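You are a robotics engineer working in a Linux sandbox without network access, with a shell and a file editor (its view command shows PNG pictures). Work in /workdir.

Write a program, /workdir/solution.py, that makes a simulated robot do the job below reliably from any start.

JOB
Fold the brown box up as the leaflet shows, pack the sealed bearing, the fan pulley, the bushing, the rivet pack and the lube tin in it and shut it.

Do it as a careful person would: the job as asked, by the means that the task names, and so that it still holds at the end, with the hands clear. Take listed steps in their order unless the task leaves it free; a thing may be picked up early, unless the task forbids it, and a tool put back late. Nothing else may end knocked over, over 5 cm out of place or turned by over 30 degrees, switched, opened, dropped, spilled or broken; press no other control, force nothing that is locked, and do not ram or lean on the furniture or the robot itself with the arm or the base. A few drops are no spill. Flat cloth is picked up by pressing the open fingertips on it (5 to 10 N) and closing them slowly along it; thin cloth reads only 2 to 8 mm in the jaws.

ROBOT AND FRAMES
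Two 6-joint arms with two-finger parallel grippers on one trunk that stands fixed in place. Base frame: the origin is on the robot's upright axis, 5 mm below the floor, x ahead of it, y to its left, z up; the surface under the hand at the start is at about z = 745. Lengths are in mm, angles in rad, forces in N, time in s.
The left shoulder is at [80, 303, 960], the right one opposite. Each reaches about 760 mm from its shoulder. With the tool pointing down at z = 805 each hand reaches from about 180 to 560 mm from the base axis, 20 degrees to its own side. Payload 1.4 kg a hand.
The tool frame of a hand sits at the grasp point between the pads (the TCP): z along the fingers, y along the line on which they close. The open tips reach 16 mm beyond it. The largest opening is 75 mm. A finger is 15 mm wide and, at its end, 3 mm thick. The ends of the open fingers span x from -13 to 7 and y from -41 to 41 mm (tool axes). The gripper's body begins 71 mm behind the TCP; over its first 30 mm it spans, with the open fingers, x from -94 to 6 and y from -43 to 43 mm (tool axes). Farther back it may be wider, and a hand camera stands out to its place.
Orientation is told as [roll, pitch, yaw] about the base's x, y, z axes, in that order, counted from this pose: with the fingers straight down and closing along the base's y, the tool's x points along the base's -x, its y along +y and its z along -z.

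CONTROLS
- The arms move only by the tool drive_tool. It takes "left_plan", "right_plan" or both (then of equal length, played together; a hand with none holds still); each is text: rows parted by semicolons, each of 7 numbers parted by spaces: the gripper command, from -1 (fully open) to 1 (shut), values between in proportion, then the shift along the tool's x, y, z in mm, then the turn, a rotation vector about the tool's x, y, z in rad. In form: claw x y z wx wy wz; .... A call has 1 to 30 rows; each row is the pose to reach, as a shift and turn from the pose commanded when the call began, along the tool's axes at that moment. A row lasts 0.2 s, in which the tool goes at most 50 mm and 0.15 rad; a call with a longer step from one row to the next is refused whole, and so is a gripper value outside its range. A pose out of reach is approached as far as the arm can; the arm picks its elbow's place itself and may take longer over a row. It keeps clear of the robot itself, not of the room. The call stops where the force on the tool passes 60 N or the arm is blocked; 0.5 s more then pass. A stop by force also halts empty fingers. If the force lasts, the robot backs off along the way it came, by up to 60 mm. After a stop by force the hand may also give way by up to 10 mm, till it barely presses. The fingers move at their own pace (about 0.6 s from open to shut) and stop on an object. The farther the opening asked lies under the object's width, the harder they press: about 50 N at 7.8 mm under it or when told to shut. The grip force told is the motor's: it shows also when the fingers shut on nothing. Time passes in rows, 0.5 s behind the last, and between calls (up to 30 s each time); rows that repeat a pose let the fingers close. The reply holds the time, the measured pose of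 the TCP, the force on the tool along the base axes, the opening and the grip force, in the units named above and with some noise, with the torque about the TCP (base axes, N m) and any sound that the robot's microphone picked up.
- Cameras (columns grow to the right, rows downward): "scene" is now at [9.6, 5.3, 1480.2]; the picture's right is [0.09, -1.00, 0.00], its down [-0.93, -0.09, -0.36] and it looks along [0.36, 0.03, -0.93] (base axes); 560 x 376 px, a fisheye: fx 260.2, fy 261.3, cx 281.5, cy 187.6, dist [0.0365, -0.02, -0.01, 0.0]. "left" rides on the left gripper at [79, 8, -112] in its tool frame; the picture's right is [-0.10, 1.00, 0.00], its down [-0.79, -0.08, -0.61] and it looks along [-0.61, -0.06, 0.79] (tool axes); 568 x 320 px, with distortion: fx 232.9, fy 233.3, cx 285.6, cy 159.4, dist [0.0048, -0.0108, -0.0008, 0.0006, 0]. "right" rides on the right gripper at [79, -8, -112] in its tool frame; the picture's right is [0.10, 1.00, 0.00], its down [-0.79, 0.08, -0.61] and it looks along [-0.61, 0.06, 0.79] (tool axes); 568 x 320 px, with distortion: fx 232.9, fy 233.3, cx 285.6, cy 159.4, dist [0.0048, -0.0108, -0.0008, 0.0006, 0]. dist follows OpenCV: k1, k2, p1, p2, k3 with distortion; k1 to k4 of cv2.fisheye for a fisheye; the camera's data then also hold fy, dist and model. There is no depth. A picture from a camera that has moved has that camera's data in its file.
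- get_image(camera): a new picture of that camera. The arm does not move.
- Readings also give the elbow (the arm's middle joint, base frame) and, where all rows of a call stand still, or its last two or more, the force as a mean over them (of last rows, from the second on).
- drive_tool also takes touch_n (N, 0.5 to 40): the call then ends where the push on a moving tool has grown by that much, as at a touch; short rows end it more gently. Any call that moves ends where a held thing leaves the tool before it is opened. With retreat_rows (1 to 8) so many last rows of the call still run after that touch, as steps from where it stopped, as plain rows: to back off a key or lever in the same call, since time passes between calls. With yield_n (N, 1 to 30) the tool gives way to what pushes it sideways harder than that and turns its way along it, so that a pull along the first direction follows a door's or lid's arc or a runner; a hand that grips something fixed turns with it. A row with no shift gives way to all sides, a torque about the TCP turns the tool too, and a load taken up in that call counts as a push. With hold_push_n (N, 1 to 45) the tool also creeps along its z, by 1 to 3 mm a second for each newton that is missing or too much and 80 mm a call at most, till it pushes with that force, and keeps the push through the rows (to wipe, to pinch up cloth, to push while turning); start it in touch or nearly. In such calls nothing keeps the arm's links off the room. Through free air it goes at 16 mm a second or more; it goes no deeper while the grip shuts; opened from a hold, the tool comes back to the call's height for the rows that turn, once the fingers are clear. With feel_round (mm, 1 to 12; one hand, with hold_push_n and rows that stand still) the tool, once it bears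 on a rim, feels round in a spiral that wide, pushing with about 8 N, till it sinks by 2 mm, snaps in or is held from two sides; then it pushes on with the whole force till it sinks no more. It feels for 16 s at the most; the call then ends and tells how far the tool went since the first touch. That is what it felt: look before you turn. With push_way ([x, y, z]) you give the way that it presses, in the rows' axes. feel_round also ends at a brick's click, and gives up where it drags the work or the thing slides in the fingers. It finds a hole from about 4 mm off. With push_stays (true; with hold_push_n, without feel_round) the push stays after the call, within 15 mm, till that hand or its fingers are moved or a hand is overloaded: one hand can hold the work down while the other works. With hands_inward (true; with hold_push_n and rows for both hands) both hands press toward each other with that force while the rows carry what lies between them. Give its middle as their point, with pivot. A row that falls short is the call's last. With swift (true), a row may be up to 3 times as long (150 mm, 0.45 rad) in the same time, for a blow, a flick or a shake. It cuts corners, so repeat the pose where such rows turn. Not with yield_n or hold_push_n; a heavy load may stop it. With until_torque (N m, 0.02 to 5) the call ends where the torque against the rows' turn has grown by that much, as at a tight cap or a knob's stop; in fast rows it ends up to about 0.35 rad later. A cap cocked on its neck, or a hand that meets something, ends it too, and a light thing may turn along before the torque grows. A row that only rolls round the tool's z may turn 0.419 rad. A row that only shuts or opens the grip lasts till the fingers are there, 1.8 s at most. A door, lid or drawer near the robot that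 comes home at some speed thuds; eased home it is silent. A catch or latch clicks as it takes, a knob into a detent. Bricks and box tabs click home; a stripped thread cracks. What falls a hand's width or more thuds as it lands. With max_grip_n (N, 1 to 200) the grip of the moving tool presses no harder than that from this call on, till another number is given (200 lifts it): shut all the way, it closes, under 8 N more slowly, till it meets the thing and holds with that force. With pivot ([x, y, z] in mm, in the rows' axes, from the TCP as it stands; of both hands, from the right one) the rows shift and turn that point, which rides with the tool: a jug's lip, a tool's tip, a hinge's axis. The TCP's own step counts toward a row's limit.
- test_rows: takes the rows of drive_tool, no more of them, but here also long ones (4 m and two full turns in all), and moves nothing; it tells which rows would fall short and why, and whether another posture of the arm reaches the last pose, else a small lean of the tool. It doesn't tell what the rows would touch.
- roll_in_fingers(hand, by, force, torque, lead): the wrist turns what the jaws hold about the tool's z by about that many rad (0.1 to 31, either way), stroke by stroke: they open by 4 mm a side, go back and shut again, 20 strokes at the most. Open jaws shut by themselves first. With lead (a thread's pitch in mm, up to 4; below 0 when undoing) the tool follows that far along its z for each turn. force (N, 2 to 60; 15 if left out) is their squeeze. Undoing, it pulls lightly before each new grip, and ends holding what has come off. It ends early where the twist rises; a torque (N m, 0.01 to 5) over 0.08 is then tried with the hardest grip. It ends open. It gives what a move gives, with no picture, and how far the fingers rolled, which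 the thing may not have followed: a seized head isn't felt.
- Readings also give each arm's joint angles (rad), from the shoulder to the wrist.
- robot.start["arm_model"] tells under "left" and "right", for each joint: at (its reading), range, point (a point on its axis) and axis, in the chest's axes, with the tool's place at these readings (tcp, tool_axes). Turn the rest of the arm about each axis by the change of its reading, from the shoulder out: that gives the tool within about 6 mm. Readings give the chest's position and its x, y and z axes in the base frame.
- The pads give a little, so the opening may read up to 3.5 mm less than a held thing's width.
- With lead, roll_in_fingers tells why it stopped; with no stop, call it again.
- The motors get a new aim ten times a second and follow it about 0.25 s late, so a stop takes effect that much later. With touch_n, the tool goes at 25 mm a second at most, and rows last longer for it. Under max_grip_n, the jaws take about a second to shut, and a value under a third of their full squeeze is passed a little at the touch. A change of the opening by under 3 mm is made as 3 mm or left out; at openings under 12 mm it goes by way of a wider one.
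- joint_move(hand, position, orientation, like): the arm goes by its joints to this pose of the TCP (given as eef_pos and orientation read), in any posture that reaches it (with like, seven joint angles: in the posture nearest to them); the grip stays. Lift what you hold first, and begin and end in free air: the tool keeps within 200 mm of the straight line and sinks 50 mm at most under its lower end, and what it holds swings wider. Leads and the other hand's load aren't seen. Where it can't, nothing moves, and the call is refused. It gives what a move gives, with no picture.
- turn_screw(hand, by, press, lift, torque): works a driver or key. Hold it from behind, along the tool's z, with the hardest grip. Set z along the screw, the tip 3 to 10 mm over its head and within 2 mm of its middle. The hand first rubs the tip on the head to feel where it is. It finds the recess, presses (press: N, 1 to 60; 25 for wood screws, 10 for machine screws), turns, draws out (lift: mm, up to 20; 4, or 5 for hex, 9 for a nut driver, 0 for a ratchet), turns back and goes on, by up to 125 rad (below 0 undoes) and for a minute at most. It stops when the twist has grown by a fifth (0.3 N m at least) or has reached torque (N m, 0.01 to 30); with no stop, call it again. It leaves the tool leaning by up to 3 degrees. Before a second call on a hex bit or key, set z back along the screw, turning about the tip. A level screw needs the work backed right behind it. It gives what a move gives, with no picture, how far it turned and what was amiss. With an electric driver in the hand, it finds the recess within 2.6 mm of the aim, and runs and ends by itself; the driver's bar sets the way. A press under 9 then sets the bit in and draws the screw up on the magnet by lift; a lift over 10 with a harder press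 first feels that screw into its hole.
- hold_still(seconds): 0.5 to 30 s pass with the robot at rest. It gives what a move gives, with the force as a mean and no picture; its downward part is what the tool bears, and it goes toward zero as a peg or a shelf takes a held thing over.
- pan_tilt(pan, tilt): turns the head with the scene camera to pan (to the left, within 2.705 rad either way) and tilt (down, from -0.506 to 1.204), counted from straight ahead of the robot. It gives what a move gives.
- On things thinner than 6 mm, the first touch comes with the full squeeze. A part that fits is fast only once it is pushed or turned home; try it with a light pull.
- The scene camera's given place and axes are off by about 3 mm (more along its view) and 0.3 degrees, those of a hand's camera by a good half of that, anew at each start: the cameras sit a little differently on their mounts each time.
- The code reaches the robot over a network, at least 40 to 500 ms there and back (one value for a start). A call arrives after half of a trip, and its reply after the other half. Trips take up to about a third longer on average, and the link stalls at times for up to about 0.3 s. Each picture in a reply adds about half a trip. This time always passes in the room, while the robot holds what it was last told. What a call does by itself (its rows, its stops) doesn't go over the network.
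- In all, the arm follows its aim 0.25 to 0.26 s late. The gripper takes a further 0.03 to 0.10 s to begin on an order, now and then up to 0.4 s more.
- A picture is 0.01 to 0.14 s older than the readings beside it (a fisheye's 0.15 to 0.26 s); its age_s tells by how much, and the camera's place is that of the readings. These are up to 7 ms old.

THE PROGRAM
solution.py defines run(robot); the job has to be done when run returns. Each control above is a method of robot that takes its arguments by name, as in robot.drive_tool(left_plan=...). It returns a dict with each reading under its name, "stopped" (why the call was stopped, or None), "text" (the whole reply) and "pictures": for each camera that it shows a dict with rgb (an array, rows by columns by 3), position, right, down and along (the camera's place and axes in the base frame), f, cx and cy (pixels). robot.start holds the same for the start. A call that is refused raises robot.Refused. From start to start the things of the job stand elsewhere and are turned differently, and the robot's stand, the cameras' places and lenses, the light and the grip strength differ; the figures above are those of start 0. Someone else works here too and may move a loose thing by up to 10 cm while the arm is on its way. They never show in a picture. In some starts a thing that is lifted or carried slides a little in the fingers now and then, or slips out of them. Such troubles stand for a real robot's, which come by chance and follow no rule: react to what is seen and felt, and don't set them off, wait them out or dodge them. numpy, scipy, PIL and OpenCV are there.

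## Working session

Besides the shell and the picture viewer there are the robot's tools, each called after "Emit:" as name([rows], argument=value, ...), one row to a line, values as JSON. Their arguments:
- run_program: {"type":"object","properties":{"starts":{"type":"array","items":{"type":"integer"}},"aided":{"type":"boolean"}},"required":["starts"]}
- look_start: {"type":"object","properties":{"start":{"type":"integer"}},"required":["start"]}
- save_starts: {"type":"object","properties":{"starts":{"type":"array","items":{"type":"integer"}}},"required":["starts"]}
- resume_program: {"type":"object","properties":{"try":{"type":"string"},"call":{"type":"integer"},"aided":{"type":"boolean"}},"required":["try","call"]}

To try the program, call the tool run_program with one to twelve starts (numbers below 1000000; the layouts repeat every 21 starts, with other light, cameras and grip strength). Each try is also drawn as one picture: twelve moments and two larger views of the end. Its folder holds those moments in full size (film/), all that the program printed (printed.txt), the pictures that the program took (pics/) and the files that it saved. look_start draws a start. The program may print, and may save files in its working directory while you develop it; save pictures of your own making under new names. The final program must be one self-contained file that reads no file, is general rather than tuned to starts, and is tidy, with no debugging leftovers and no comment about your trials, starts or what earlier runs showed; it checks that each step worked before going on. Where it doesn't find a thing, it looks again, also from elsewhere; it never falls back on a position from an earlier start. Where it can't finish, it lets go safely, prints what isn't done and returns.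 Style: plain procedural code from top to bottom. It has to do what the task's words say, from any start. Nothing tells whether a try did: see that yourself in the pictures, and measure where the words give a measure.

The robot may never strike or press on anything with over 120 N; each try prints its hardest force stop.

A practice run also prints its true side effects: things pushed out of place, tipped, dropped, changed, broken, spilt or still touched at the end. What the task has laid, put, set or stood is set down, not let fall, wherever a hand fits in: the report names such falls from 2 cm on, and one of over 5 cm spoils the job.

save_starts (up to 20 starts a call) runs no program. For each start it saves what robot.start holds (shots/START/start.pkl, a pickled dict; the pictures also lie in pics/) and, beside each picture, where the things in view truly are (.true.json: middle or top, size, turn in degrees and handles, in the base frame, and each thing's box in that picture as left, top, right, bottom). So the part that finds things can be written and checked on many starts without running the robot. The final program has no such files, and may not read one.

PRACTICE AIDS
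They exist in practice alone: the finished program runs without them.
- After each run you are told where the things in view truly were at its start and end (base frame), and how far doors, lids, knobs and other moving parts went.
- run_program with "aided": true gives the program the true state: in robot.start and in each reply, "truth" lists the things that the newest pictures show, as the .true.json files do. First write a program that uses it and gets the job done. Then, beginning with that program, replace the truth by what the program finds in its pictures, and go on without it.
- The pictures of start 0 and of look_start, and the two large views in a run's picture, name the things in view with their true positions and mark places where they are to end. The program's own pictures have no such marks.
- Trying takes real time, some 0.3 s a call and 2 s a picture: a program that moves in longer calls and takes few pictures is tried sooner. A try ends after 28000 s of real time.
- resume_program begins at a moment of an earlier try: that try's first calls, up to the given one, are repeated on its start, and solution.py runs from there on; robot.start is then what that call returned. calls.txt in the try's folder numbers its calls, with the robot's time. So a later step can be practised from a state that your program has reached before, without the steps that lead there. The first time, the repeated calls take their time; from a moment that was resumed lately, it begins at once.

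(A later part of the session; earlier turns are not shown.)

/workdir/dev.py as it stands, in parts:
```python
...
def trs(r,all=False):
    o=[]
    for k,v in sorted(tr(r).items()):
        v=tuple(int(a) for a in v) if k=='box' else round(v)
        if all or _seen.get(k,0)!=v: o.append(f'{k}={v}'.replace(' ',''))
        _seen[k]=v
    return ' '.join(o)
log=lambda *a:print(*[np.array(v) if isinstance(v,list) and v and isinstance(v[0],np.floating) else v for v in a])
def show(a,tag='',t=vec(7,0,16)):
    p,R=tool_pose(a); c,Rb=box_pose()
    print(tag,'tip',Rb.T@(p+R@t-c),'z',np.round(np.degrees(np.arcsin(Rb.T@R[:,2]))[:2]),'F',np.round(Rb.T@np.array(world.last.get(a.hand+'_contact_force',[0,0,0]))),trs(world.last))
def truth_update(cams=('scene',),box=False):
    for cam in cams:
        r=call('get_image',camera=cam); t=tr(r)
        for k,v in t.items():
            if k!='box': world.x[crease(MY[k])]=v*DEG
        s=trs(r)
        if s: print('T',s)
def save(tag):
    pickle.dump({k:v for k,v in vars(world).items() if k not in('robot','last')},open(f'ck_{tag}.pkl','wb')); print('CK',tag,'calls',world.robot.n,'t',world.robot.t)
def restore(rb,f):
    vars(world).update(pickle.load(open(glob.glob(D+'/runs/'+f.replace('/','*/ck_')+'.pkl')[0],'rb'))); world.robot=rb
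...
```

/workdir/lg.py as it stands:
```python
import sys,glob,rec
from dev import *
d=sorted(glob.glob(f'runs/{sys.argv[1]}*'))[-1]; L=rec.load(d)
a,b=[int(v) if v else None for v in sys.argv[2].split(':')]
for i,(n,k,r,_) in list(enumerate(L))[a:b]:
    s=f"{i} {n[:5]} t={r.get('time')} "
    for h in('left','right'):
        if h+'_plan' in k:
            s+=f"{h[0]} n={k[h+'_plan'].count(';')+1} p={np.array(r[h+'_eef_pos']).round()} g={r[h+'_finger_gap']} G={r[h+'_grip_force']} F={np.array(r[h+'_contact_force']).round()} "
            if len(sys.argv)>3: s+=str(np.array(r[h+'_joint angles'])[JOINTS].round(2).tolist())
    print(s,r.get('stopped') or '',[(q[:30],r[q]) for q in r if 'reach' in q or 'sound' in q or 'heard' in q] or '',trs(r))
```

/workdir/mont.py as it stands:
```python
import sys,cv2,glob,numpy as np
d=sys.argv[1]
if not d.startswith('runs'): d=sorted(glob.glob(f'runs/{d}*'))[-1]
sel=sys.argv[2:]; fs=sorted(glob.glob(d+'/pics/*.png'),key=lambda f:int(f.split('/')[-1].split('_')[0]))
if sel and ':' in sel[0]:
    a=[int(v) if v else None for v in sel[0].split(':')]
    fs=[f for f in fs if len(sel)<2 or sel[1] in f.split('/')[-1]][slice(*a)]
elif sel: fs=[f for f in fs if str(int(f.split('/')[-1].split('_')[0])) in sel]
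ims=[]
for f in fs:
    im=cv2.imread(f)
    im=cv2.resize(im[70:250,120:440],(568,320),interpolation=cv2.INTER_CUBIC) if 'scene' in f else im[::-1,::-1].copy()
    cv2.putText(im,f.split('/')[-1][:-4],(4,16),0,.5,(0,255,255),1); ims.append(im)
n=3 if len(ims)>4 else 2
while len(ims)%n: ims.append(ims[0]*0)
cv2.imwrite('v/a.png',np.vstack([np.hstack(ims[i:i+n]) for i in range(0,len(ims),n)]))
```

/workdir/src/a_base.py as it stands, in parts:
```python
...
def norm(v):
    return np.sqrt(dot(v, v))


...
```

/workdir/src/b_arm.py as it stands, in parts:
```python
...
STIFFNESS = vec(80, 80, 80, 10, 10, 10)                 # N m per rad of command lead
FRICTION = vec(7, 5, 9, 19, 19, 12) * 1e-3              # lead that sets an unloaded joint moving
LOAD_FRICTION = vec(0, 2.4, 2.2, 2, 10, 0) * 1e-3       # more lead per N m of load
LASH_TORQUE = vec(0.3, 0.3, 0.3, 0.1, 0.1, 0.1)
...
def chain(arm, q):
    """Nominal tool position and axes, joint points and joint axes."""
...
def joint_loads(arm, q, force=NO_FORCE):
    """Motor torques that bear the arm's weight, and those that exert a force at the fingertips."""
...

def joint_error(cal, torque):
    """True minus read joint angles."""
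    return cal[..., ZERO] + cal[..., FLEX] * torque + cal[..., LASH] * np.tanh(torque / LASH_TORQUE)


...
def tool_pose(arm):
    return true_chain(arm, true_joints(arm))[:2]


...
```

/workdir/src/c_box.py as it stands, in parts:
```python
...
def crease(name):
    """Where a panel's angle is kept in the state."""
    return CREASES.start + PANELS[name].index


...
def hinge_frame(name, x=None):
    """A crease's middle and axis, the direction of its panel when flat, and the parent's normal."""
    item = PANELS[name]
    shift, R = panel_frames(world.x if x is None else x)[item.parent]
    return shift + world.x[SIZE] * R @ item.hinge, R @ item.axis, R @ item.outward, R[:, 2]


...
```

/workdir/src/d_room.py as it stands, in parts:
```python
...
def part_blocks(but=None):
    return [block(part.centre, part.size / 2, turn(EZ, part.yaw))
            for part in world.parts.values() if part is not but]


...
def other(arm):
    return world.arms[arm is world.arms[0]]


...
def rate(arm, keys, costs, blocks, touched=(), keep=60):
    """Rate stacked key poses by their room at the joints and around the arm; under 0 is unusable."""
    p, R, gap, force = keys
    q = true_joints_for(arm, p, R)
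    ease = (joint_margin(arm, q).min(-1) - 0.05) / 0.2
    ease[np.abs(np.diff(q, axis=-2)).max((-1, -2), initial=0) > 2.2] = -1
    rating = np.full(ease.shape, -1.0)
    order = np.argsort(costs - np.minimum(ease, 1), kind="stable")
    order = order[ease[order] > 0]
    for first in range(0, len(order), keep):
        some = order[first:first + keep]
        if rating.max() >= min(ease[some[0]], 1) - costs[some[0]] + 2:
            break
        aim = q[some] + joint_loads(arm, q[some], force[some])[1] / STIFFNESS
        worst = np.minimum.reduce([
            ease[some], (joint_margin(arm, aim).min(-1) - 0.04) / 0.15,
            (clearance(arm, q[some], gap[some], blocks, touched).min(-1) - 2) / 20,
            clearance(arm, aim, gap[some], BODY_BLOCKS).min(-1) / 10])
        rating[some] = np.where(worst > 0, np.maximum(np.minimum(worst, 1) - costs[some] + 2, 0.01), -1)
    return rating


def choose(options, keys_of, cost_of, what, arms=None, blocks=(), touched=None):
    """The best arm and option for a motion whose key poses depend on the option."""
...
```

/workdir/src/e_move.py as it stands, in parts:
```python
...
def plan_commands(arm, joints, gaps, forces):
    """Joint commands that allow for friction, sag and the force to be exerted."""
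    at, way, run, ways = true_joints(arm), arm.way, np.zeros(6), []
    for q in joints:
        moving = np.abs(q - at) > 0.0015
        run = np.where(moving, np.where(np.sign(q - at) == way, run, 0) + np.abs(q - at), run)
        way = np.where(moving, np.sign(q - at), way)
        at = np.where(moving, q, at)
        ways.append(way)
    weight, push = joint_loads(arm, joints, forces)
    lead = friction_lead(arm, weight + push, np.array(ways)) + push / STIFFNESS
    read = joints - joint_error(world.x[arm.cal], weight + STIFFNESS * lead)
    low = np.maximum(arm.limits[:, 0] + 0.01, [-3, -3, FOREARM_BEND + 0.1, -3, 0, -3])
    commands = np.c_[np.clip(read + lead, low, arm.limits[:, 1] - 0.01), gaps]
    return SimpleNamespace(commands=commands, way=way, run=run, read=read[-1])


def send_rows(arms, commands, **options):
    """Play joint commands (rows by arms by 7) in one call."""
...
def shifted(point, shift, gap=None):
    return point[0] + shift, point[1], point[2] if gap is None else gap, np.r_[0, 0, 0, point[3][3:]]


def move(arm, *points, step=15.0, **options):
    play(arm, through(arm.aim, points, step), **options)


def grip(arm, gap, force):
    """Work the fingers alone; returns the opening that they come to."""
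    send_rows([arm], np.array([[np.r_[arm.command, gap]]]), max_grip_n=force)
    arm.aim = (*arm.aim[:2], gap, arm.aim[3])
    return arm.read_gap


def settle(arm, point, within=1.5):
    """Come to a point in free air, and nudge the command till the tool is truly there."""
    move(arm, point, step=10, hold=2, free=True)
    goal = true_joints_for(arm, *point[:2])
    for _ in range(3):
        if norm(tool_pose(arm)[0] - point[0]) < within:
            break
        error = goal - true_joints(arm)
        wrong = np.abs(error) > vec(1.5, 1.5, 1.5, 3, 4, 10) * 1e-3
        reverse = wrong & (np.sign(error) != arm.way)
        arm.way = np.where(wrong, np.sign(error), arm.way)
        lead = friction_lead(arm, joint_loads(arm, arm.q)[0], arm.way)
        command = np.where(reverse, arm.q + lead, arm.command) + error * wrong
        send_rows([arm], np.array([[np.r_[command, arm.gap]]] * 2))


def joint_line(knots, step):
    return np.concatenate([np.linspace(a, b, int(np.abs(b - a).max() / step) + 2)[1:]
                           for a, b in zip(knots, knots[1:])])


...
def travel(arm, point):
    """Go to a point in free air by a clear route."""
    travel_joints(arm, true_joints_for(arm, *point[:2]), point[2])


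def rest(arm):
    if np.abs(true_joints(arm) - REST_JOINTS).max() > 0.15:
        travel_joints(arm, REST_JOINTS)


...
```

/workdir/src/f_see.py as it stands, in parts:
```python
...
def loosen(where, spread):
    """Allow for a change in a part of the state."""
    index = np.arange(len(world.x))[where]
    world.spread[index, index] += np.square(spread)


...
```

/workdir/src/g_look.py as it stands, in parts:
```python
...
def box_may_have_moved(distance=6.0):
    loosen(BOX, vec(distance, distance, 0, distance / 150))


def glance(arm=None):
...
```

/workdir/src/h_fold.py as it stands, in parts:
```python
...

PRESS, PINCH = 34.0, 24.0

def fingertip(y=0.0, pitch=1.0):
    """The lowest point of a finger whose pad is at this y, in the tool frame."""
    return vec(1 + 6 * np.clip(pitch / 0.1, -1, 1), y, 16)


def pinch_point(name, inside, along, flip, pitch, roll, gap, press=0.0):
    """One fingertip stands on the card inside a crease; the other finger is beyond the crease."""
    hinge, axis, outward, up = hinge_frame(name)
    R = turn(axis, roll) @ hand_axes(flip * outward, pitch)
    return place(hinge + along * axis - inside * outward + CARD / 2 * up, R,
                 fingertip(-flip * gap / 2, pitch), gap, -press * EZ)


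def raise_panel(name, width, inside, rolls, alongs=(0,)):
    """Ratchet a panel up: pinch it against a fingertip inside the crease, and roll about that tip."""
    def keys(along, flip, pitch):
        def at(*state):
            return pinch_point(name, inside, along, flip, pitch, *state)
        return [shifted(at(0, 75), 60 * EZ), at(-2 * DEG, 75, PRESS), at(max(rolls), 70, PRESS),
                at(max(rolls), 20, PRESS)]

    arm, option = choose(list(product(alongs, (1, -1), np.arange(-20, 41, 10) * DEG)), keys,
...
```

```bash
cd /workdir && python3 lg.py 015 48: q; ls runs/015_start18/pics | tail -4; python3 mont.py 015 -2:
```

```text
48 drive t=108.0 r n=18 p=[ 547. -106.  820.] g=75.0 G=0.2 F=[-6. -1.  0.] [0.22, 1.07, 0.92, 1.03, 0.82, -1.33]   box=(429,-109,742,5,0)
49 get_i t=None    
50 drive t=110.8 r n=8 p=[ 545. -105.  768.] g=75.0 G=0.0 F=[ 0. -0.  1.] [0.22, 1.13, 1.0, 0.88, 0.82, -1.31]   
51 drive t=111.9 r n=2 p=[ 545. -106.  768.] g=75.0 G=0.0 F=[ 5.  0. -2.] [0.22, 1.13, 1.01, 0.87, 0.82, -1.31]   
52 drive t=113.0 r n=2 p=[ 548. -106.  773.] g=75.0 G=0.0 F=[ 1.  0. -3.] [0.22, 1.12, 1.0, 0.88, 0.83, -1.31]   
53 drive t=114.1 r n=2 p=[ 547. -107.  775.] g=75.0 G=0.0 F=[ 4.  0. -2.] [0.22, 1.12, 0.99, 0.89, 0.83, -1.31]   
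54 drive t=116.6 r n=8 p=[ 542. -109.  748.] g=75.0 G=0.0 F=[ 2. -1. 33.] [0.22, 1.16, 1.03, 0.84, 0.84, -1.34]   box=(429,-108,742,5,0)
55 get_i t=None    
56 drive t=122.5 r n=1 p=[ 540. -109.  748.] g=68.9 G=20.4 F=[ 0. -0. 32.] [0.22, 1.15, 1.03, 0.84, 0.84, -1.34]   box=(430,-108,742,5,0)
57 drive t=124.7 r n=5 p=[ 527. -114.  758.] g=66.8 G=22.0 F=[ 3.  1. 31.] [0.25, 0.85, 1.63, 0.26, 0.94, -1.31]   Rs=26 box=(429,-109,742,5,0)
58 drive t=127.5 r n=4 p=[ 519. -119.  776.] g=39.6 G=0.5 F=[-1.  0.  2.] [0.27, 0.7, 2.01, -0.25, 1.0, -1.33] stopped in row 4 (right hand): the arm was blocked (hand on something outside); the commanded pose is now the measured one  Rs=30 box=(408,-117,742,3,0)
064_right.json
064_right.png
071_right.json
071_right.png
```

View /workdir/v/a.png

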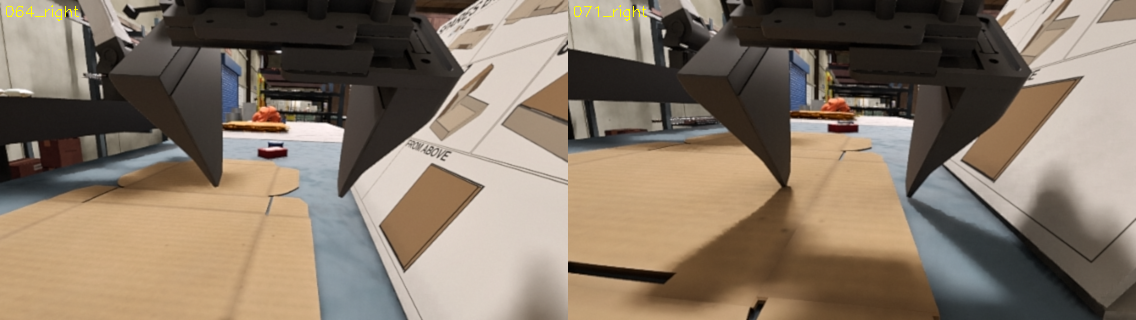

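```bash
cd /workdir && python3 - <<'E'
s=open('src/e_move.py').read()
a=s.index('def settle'); b=s.index('def joint_line'); s=s[:a]+s[b:]
s=s.replace('''    weight, push = joint_loads(arm, joints, forces)
''','''    weight, push = joint_loads(arm, joints, forces)
    push = push / np.maximum(strain(arm, joints, push), 1)[:, None]
''')
open('src/e_move.py','w').write(s)
s=open('src/b_arm.py').read()
s=s.replace('''def joint_error(''','''def strain(arm, q, push):
    """How near a push comes to the command lead at which the robot takes the arm for blocked."""
    lead = push / STIFFNESS
    return np.maximum(np.abs(lead).max(-1) / 0.29, norm(chain(arm, q + lead)[0] - chain(arm, q)[0]) / 160)


def joint_error(''')
open('src/b_arm.py','w').write(s)
s=open('src/d_room.py').read()
s=s.replace('''        aim = q[some] + joint_loads(arm, q[some], force[some])[1] / STIFFNESS
''','''        push = joint_loads(arm, q[some], force[some])[1]
        aim = q[some] + push / STIFFNESS
''').replace('''            ease[some], (joint''','''            (1.25 - strain(arm, q[some], push).max(-1)) / 0.25,
            ease[some], (joint''')
open('src/d_room.py','w').write(s)
s=open('src/h_fold.py').read()
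a=s.index('def raise_panel')
s=s[:a]+'''def raise_panel(name, inside, rolls, alongs=(0,)):
    """Ratchet a panel up: pinch it against a fingertip inside the crease, and roll about that tip."""
    def keys(along, flip, pitch):
        def at(*state):
            return pinch_point(name, inside, along, flip, pitch, *state)
        return [shifted(at(TIPS_LEVEL, 75), 55 * EZ), at(TIPS_LEVEL, 75, FIRM_PRESS),
                at(14 * DEG, 70, FIRM_PRESS), at(max(rolls), 65, PRESS), at(max(rolls), 20, PRESS)]

    arm, option = choose(list(product(alongs, (1, -1), np.arange(-20, 41, 10) * DEG)), keys,
                         lambda along, flip, pitch: abs(along) / 200 + abs(pitch - 0.2) / 2,
                         "fold the " + name, blocks=part_blocks())

    def at(roll, gap, press=0.0, order=None):
        p, R, _, force = pinch_point(name, inside, *option, roll, gap, press)
        return p, R, gap if order is None else order, force

    def sh(tag): show(arm, tag, fingertip(-option[1] * arm.read_gap / 2, option[2]))  # DEV
    rest(other(arm))
    travel(arm, shifted(at(TIPS_LEVEL, 75), 55 * EZ))
    box_may_have_moved()
    glance(arm)
    move(arm, shifted(at(TIPS_LEVEL, 75), 8 * EZ), step=10, free=True)
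    move(arm, at(TIPS_LEVEL, 75), at(TIPS_LEVEL, 75, 4), at(TIPS_LEVEL, 75, FIRM_PRESS), step=3)
    press, squeeze = FIRM_PRESS, FIRM_PINCH
    for roll in rolls:
        gaps = [grip(arm, 0, squeeze)]
        move(arm, at(14 * DEG, arm.read_gap, press, 0), step=6)
        gaps.append(arm.read_gap)
        press, squeeze = PRESS, PINCH
        move(arm, at(roll, arm.read_gap - 3, press, 0), step=6, max_grip_n=squeeze)
        gaps.append(arm.read_gap)
        move(arm, at(roll, arm.read_gap, press, 0), step=6)
        sh("stroke %s" % (gaps + [arm.read_gap]))  # DEV
        move(arm, at(roll, arm.read_gap, press), at(0, 75, press), step=8)
        sh("  rest")  # DEV
    move(arm, at(0, 75), shifted(at(0, 75), 65 * EZ))
    return arm


'''
s=s.replace('PRESS, PINCH = 34.0, 24.0','FIRM_PRESS, FIRM_PINCH, PRESS, PINCH = 33.0, 24.0, 23.0, 15.0\nTIPS_LEVEL = -2.3 * DEG')
open('src/h_fold.py','w').write(s)
E
cat > exp.py <<'E'
from dev import *
def run(rb):
    restore(rb,'015/dragged'); L,R=world.arms
    for n in('right side','left side'):
        a=raise_panel(n,21,[32*DEG,30*DEG,27*DEG,27*DEG],(-40,0,40)); truth_update((a.hand,'scene'))
    save('sides')
E
sed -n 44,49p runs/015_start18/calls.txt | cut -c1-80
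```

```text
44 97.7 s drive_tool
45 99.4 s drive_tool
46 103.1 s drive_tool
47 103.2 s get_image
48 108.0 s drive_tool
49 108.2 s get_image
```

Emit:
resume_program(try="015_start18", call=47, aided=true)

```text
start 18: the program ran to its end; ended at 224 s after 54 calls; force stops 0; side effects: none; picture: runs/016_start18/film.png
truly, at the start (base frame, mm): brown box middle [380.0, -100.0, 742.0], turned 5.0 degrees; sealed bearing middle [631.0, -260.0, 748.0], turned 115.0 degrees; brown box inside top [380.0, -98.0, 743.0], turned 5.0 degrees; fan pulley middle [410.0, -363.0, 751.0], turned 34.0 degrees; bushing middle [295.0, -346.0, 749.0], turned -121.0 degrees; rivet pack middle [462.0, 314.0, 750.0], turned -128.0 degrees; lube tin middle [443.0, 445.0, 750.0], turned -180.0 degrees; brown box wall top middle [393.0, -243.0, 742.0], turned to -0.0 degrees (shut 90.0, open 0.0); brown box inner wall middle [395.0, -270.0, 742.0], turned to 0.0 degrees (shut 90.0, open 0.0); brown box lid middle [361.0, 125.0, 742.0], turned to 0.0 degrees (shut 90.0, open 0.0); brown box front wall middle [390.0, -216.0, 742.0], turned to -0.0 degrees (shut 90.0, open 0.0); brown box back wall middle [371.0, 15.0, 742.0], turned to -0.0 degrees (shut 90.0, open 0.0); brown box left lid wing middle [246.0, 119.0, 742.0], turned to 0.0 degrees (shut 90.0, open 0.0); brown box left front ear middle [265.0, -228.0, 742.0], turned to -0.0 degrees (shut 90.0, open 0.0); brown box left back ear middle [246.0, 4.0, 742.0], turned to 0.0 degrees (shut 90.0, open 0.0); brown box lid flap middle [352.0, 231.0, 742.0], turned to 0.0 degrees (shut 90.0, open 0.0)
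truly, at the end (base frame, mm): brown box middle [438.0, -100.0, 742.0], turned -3.0 degrees; sealed bearing middle [631.0, -260.0, 748.0], turned 115.0 degrees; brown box inside top [438.0, -98.0, 743.0], turned -3.0 degrees; fan pulley middle [410.0, -363.0, 751.0], turned 34.0 degrees; bushing middle [295.0, -346.0, 749.0], turned -121.0 degrees; rivet pack middle [462.0, 314.0, 750.0], turned -128.0 degrees; lube tin middle [443.0, 445.0, 750.0], turned -180.0 degrees; brown box left side middle [314.0, -93.0, 752.0], turned to 24.3 degrees (shut 90.0, open 0.0); brown box left front ear middle [308.0, -210.0, 752.0], turned to 0.0 degrees (shut 90.0, open 0.0); brown box left back ear middle [321.0, 22.0, 752.0], turned to 0.0 degrees (shut 90.0, open 0.0); brown box front wall middle [431.0, -215.0, 742.0], turned to 0.0 degrees (shut 90.0, open 0.0); brown box back wall middle [444.0, 16.0, 742.0], turned to -0.0 degrees (shut 90.0, open 0.0); brown box wall top middle [430.0, -243.0, 742.0], turned to -0.0 degrees (shut 90.0, open 0.0); brown box inner wall middle [428.0, -270.0, 742.0], turned to -0.0 degrees (shut 90.0, open 0.0); brown box left lid wing middle [335.0, 136.0, 742.0], turned to 0.0 degrees (shut 90.0, open 0.0); brown box right side middle [560.0, -106.0, 754.0], turned to 31.1 degrees (shut 90.0, open 0.0)
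truly, parts that move: brown box wall top turns from 90 (shut) to 0 (open) degrees: -0 at the start, -0 to -0 on the way, -0 at the end; brown box inner wall turns from 90 (shut) to 0 (open) degrees: 0 at the start, 0 to 0 on the way, -0 at the end; brown box lid turns from 90 (shut) to 0 (open) degrees: 0 at the start, 0 to 0 on the way, 0 at the end; brown box front wall turns from 90 (shut) to 0 (open) degrees: -0 at the start, -0 to 0.1 on the way, 0 at the end; brown box back wall turns from 90 (shut) to 0 (open) degrees: -0 at the start, -0 to 0.1 on the way, -0 at the end; brown box left lid wing turns from 90 (shut) to 0 (open) degrees: 0 at the start, 0 to 0 on the way, 0 at the end; brown box left front ear turns from 90 (shut) to 0 (open) degrees: -0 at the start, -0 to -0 on the way, 0 at the end; brown box left back ear turns from 90 (shut) to 0 (open) degrees: 0 at the start, 0 to 0 on the way, 0 at the end
choose fold the right side right [0.0, -1.0, 0.52] 0.33
glance right 0.86 [ 0.6  0.2 -0.  -0.3]
stroke [69.2, 67.1, 62.2, 55.4] tip [81.  -3.   0.6] z [27. 29.] F [ 3. -0. 19.] Rs=43 box=(422,-111,742,5,0)
  rest tip [89.3 -2.6 -0.3] z [ 2. 29.] F [-2. -0. 21.] Rs=21 box=(425,-107,742,4,0)
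stroke [54.6, 52.3, 49.5, 49.4] tip [77.7 -5.3  0.2] z [25. 29.] F [ 1. -2. 23.] Rs=56 box=(415,-111,742,3,0)
  rest tip [85.8 -3.8 -0.4] z [ 1. 29.] F [-3. -1. 22.] Rs=26 box=(420,-106,742,3,0)
stroke [51.9, 49.1, 46.0, 46.0] tip [80.1 -6.1 -0. ] z [23. 29.] F [ 2. -1. 23.] Rs=58 box=(415,-108,742,1,0)
  rest tip [91.7 -2.9 -0.4] z [ 3. 29.] F [-2.  0. 20.] Rs=30 box=(423,-103,742,1,0)
stroke [49.1, 45.9, 44.0, 44.0] tip [81.2 -5.9  0. ] z [24. 28.] F [ 1. -1. 21.] Rs=59 box=(414,-105,742,0,0)
  rest tip [89.8 -3.7 -0.3] z [ 2. 29.] F [-2. -1. 21.] Rs=31 box=(419,-101,742,0,0)
T box=(416,-99,742,-1,0)
choose fold the left side right [0.0, 1.0, 0.0] 0.52
glance right 0.87 [-13.3   9.9   0.1  -6.1]
stroke [67.9, 66.2, 61.6, 53.3] tip [-87.7   0.8   2.2] z [-33.   0.] F [-3. -1. 19.] Ls=42 box=(421,-97,742,0,0)
  rest tip [-88.8   1.6   0.3] z [-2.  1.] F [-1.  1. 22.] Ls=21 box=(425,-98,742,-1,0)
stroke [49.4, 48.0, 46.0, 45.6] tip [-83.8   2.4   2.1] z [-30.   0.] F [-5.  2. 24.] Ls=55 box=(430,-97,742,-2,0)
  rest tip [-83.1   3.4   0.4] z [-1.  1.] F [ 1.  1. 21.] Ls=22 box=(437,-99,742,-2,0)
stroke [43.0, 43.0, 42.4, 42.4] tip [-82.8   3.8   1.7] z [-27.   0.] F [-3. -0. 22.] Ls=50 box=(436,-97,742,-3,0)
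  rest tip [-81.8   4.7   0.3] z [-1.  1.] F [-0.  0. 20.] Ls=22 box=(438,-99,742,-2,0)
stroke [42.9, 42.4, 42.0, 42.0] tip [-80.7   4.6   1.5] z [-27.   1.] F [-3.  1. 22.] Ls=52 box=(438,-97,742,-3,0)
  rest tip [-79.5   5.2   0.3] z [0. 1.] F [ 1.  0. 20.] Ls=24 box=(440,-99,742,-3,0)
T box=(438,-100,742,-3,0)
CK sides calls 54 t 223.1
```

```bash
cd /workdir && python3 - <<'E'
s=open('src/b_arm.py').read()
s=s.replace('LOAD_FRICTION = vec(0, 2.4, 2.2, 2, 10, 0) * 1e-3       #','LOAD_FRICTION = vec(2, 2.4, 2.2, 12, 12, 12) * 1e-3     #').replace('vec(7, 5, 9, 19, 19, 12)','vec(7, 5, 9, 13, 17, 12)')
open('src/b_arm.py','w').write(s)
s=open('src/e_move.py').read()
s=s.replace('''    send_rows([arm], np.array([[np.r_[arm.command, gap]]]), max_grip_n=force)
''','''    rows = np.array([[np.r_[arm.command, gap]]] * 5)
    rows[0, 0, 5] -= 0.008 * (arm.way[5] or 1)          # a row that moves does not wait for the jaws
    send_rows([arm], rows, max_grip_n=force)
''')
open('src/e_move.py','w').write(s)
s=open('src/h_fold.py').read()
a=s.index('def raise_panel')
s=s[:a]+'''def pinch_roll(arm, name, pitch):
    """How far the hand is rolled about a crease."""
    _, _, outward, up = hinge_frame(name)
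    closing = tool_pose(arm)[1][:, 1]
    return np.arctan((closing @ up) / (closing @ outward))


def stroke(arm, name, option, inside, roll, least_gap, firm):
    """Pinch a panel against a fingertip that stands inside its crease, and roll about that tip."""
    def at(roll, gap, press=0.0, order=None):
        p, R, _, force = pinch_point(name, inside, *option, roll, gap, press)
        return p, R, gap if order is None else order, force

    level, press, squeeze = (TIPS_LEVEL, FIRM_PRESS, FIRM_PINCH) if firm else (0.0, PRESS, PINCH)
    move(arm, shifted(at(level, 75), 8 * EZ), step=10, free=True)
    move(arm, at(level, 75), at(level, 75, 4), at(level, 75, press), step=3)
    first_gap = grip(arm, least_gap, squeeze)
    move(arm, at(roll / 2, first_gap - 2, press, least_gap), step=6)
    gaps = [first_gap, arm.read_gap]  # DEV
    aim = roll - (0 if least_gap else 4 * DEG)
    move(arm, at(aim, arm.read_gap - 2, press, least_gap), step=6)
    gaps += [arm.read_gap, round(pinch_roll(arm, name, option[2]) / DEG)]  # DEV
    short = roll - pinch_roll(arm, name, option[2])
    if short > (4 if least_gap else 1) * DEG:
        aim += min(short, 8 * DEG)
        move(arm, at(aim, arm.read_gap, press, least_gap), step=3)
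    roll, gap = pinch_roll(arm, name, option[2]), arm.read_gap
    show(arm, "stroke d=%.0f %s" % (inside, gaps + [gap]), fingertip(-option[1] * gap / 2, option[2]))  # DEV
    move(arm, at(aim, gap, 8, gap + 15), at(aim - 5 * DEG, min(gap + 25, 75), 3, 75),
         shifted(at(aim - 12 * DEG, 75), 6 * EZ), shifted(at(0, 75), 25 * EZ), step=10)
    return first_gap, gap, roll


def expect(name, angle, spread):
    """Note what a crease should now be at, and how surely."""
    world.x[crease(name)] = angle
    world.spread[crease(name), :] = world.spread[:, crease(name)] = 0
    loosen(crease(name), spread)


def raise_panel(name, goal, alongs=(0,)):
    """Ratchet a panel up, stroke by stroke, till it rests at the goal angle."""
    def keys(along, flip, pitch):
        def at(*state):
            return pinch_point(name, 25, along, flip, pitch, *state)
        return [shifted(at(TIPS_LEVEL, 75), 55 * EZ), at(TIPS_LEVEL, 75, FIRM_PRESS),
                at(31 * DEG, 65, FIRM_PRESS - 4), at(33 * DEG, 25, PRESS)]

    arm, option = choose(list(product(alongs, (1, -1), np.arange(-20, 41, 10) * DEG)), keys,
                         lambda along, flip, pitch: abs(along) / 200 + abs(pitch - 0.2) / 2,
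                         "fold the " + name, blocks=part_blocks())
    width = PANELS[name].width * world.x[SIZE]
    rest(other(arm))
    travel(arm, keys(*option)[0])
    box_may_have_moved()
    glance(arm)
    for _ in range(6):
        angle = world.x[crease(name)]
        if angle > goal - 4 * DEG:
            break
        inside = min(69 - width * np.cos(angle), 31)
        if angle < 28 * DEG:
            roll, least_gap = 31 * DEG, inside + width / 3
        else:
            roll, least_gap = goal + world.spring - 90 * DEG, 0
        first_gap, gap, roll = stroke(arm, name, option, inside, roll, least_gap, angle < 7 * DEG)
        reached = roll + np.arccos(np.clip((gap - CARD / 2 - inside * np.cos(roll)) / width, 0, 1))
        expect(name, max(angle, reached - world.spring), 10 * DEG)
        box_may_have_moved()
        glance(arm)
        log("  reached %.0f, seen %.1f" % (reached / DEG, world.x[crease(name)] / DEG), trs(world.last))  # DEV
    move(arm, shifted(arm.aim, 40 * EZ))
    return arm


'''
s=s.replace('33.0, 24.0, 23.0, 15.0','33.0, 18.0, 22.0, 11.0')
open('src/h_fold.py','w').write(s)
E
cat > exp.py <<'E'
from dev import *
def run(rb):
    restore(rb,'015/dragged'); L,R=world.arms; world.spring=26*DEG
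    for n in('right side','left side'):
        a=raise_panel(n,89*DEG,(-40,0,40))
    rest(a); glance(); save('sides')
E
```

```text
(no output)
```

Emit:
resume_program(try="015_start18", call=47, aided=true)

```text
start 18: the program ran to its end; ended at 206 s after 62 calls; force stops 0; side effects: none; picture: runs/017_start18/film.png
truly, at the start (base frame, mm): brown box middle [380.0, -100.0, 742.0], turned 5.0 degrees; sealed bearing middle [631.0, -260.0, 748.0], turned 115.0 degrees; brown box inside top [380.0, -98.0, 743.0], turned 5.0 degrees; fan pulley middle [410.0, -363.0, 751.0], turned 34.0 degrees; bushing middle [295.0, -346.0, 749.0], turned -121.0 degrees; rivet pack middle [462.0, 314.0, 750.0], turned -128.0 degrees; lube tin middle [443.0, 445.0, 750.0], turned -180.0 degrees; brown box wall top middle [393.0, -243.0, 742.0], turned to -0.0 degrees (shut 90.0, open 0.0); brown box inner wall middle [395.0, -270.0, 742.0], turned to 0.0 degrees (shut 90.0, open 0.0); brown box lid middle [361.0, 125.0, 742.0], turned to 0.0 degrees (shut 90.0, open 0.0); brown box front wall middle [390.0, -216.0, 742.0], turned to -0.0 degrees (shut 90.0, open 0.0); brown box back wall middle [371.0, 15.0, 742.0], turned to -0.0 degrees (shut 90.0, open 0.0); brown box left lid wing middle [246.0, 119.0, 742.0], turned to 0.0 degrees (shut 90.0, open 0.0); brown box left front ear middle [265.0, -228.0, 742.0], turned to -0.0 degrees (shut 90.0, open 0.0); brown box left back ear middle [246.0, 4.0, 742.0], turned to 0.0 degrees (shut 90.0, open 0.0); brown box lid flap middle [352.0, 231.0, 742.0], turned to 0.0 degrees (shut 90.0, open 0.0)
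truly, at the end (base frame, mm): brown box middle [442.0, -121.0, 742.0], turned 5.0 degrees; sealed bearing middle [631.0, -260.0, 748.0], turned 115.0 degrees; brown box inside top [442.0, -120.0, 743.0], turned 5.0 degrees; fan pulley middle [410.0, -363.0, 751.0], turned 34.0 degrees; bushing middle [295.0, -346.0, 749.0], turned -121.0 degrees; rivet pack middle [462.0, 314.0, 750.0], turned -128.0 degrees; lube tin middle [443.0, 445.0, 750.0], turned -180.0 degrees; brown box left front ear middle [333.0, -250.0, 757.0], turned to 0.0 degrees (shut 90.0, open 0.0); brown box left side middle [322.0, -133.0, 757.0], turned to 39.5 degrees (shut 90.0, open 0.0); brown box lid flap middle [410.0, 209.0, 742.0], turned to 0.0 degrees (shut 90.0, open 0.0); brown box left lid wing middle [305.0, 96.0, 742.0], turned to 0.0 degrees (shut 90.0, open 0.0); brown box inner wall middle [458.0, -291.0, 742.0], turned to -0.0 degrees (shut 90.0, open 0.0); brown box wall top middle [455.0, -264.0, 742.0], turned to -0.0 degrees (shut 90.0, open 0.0); brown box front wall middle [453.0, -237.0, 742.0], turned to 0.0 degrees (shut 90.0, open 0.0); brown box lid middle [420.0, 104.0, 742.0], turned to 0.0 degrees (shut 90.0, open 0.0); brown box left back ear middle [311.0, -18.0, 757.0], turned to 0.0 degrees (shut 90.0, open 0.0)
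truly, parts that move: brown box wall top turns from 90 (shut) to 0 (open) degrees: -0 at the start, -0 to -0 on the way, -0 at the end; brown box inner wall turns from 90 (shut) to 0 (open) degrees: 0 at the start, 0 to 0 on the way, -0 at the end; brown box lid turns from 90 (shut) to 0 (open) degrees: 0 at the start, 0 to 0 on the way, 0 at the end; brown box front wall turns from 90 (shut) to 0 (open) degrees: -0 at the start, -0 to 0.2 on the way, 0 at the end; brown box back wall turns from 90 (shut) to 0 (open) degrees: -0 at the start, -0 to -0 on the way, -0 at the end; brown box left lid wing turns from 90 (shut) to 0 (open) degrees: 0 at the start, 0 to 0 on the way, 0 at the end; brown box left front ear turns from 90 (shut) to 0 (open) degrees: -0 at the start, -0 to -0 on the way, 0 at the end; brown box left back ear turns from 90 (shut) to 0 (open) degrees: 0 at the start, 0 to 0 on the way, 0 at the end
choose fold the right side right [0.0, -1.0, 0.35] 0.08
glance right 0.91 [ 2.   1.9 -0.  -0.1]
stroke d=21 [68.3, 66.4, 61.9, 30, 61.9] tip [78.8 -2.6  0.4] z [28. 20.] F [ 0.  0. 23.] Rs=47 box=(430,-109,742,5,0)
glance right 0.86 [ 4.6  0.6 -0.  -0.2]
  reached 59, seen 29.2 Rs=20 box=(434,-104,742,5,0)
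stroke d=27 [61.0, 38.4, 0.0, 20, 0.0] tip [80.2 -1.4 -0.1] z [25. 20.] F [ 3.  0. 19.] Rs=10 box=(445,-108,742,7,0)
glance right 0.56 [-4.1  0.1  0.   1.8]
  reached 117, seen 90.9 box=(431,-104,742,7,0)
choose fold the left side right [0.0, 1.0, 0.17] 0.62
glance right 0.78 [-0.3  4.7  0.   1. ]
stroke d=21 [68.5, 66.5, 61.8, 32, 61.8] tip [-85.9  -2.2   1.5] z [-31.  10.] F [-3. -0. 26.] Ls=49 box=(426,-104,742,7,0)
glance right 0.55 [-7.7 -1.8  0.1 -0.4]
  reached 60, seen 30.4 Ls=21 box=(424,-108,742,7,0)
stroke d=28 [71.3, 67.5, 63.5, 21, 61.3] tip [-76.8  -2.    1.2] z [-25.  10.] F [-3. -0. 20.] Ls=62 box=(423,-108,742,7,0)
glance right 0.5 [-6.4 -1.1  0.1 -0.1]
  reached 69, seen 36.2 Ls=29 box=(418,-113,742,7,0)
stroke d=30 [71.3, 66.8, 61.9, 21, 59.7] tip [-73.1   0.3   1.1] z [-24.  10.] F [-3.  1. 20.] Ls=67 box=(419,-112,742,7,0)
glance right 0.51 [-3.9 -0.6  0.  -0.3]
  reached 75, seen 41.1 Ls=34 box=(415,-118,742,7,0)
stroke d=31 [70.1, 64.0, 57.0, 20, 49.4] tip [-74.4  -0.6   1.6] z [-25.  10.] F [-2. -0. 21.] Ls=81 box=(416,-117,742,7,0)
glance right 0.44 [-1.5 -0.1  0.  -2.1]
  reached 91, seen 61.0 Ls=39 box=(421,-118,742,7,0)
stroke d=31 [60.2, 50.3, 43.3, 22, 31.7] tip [-84.2   0.4   2.1] z [-25.  10.] F [-4. -1. 20.] Ls=72 box=(431,-117,742,7,0)
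glance right 0.0 [0. 0. 0. 0.]
  reached 113, seen 87.0 Ls=40 box=(442,-121,742,5,0)
glance None 0.0 [0. 0. 0. 0.]
CK sides calls 62 t 205.9
```

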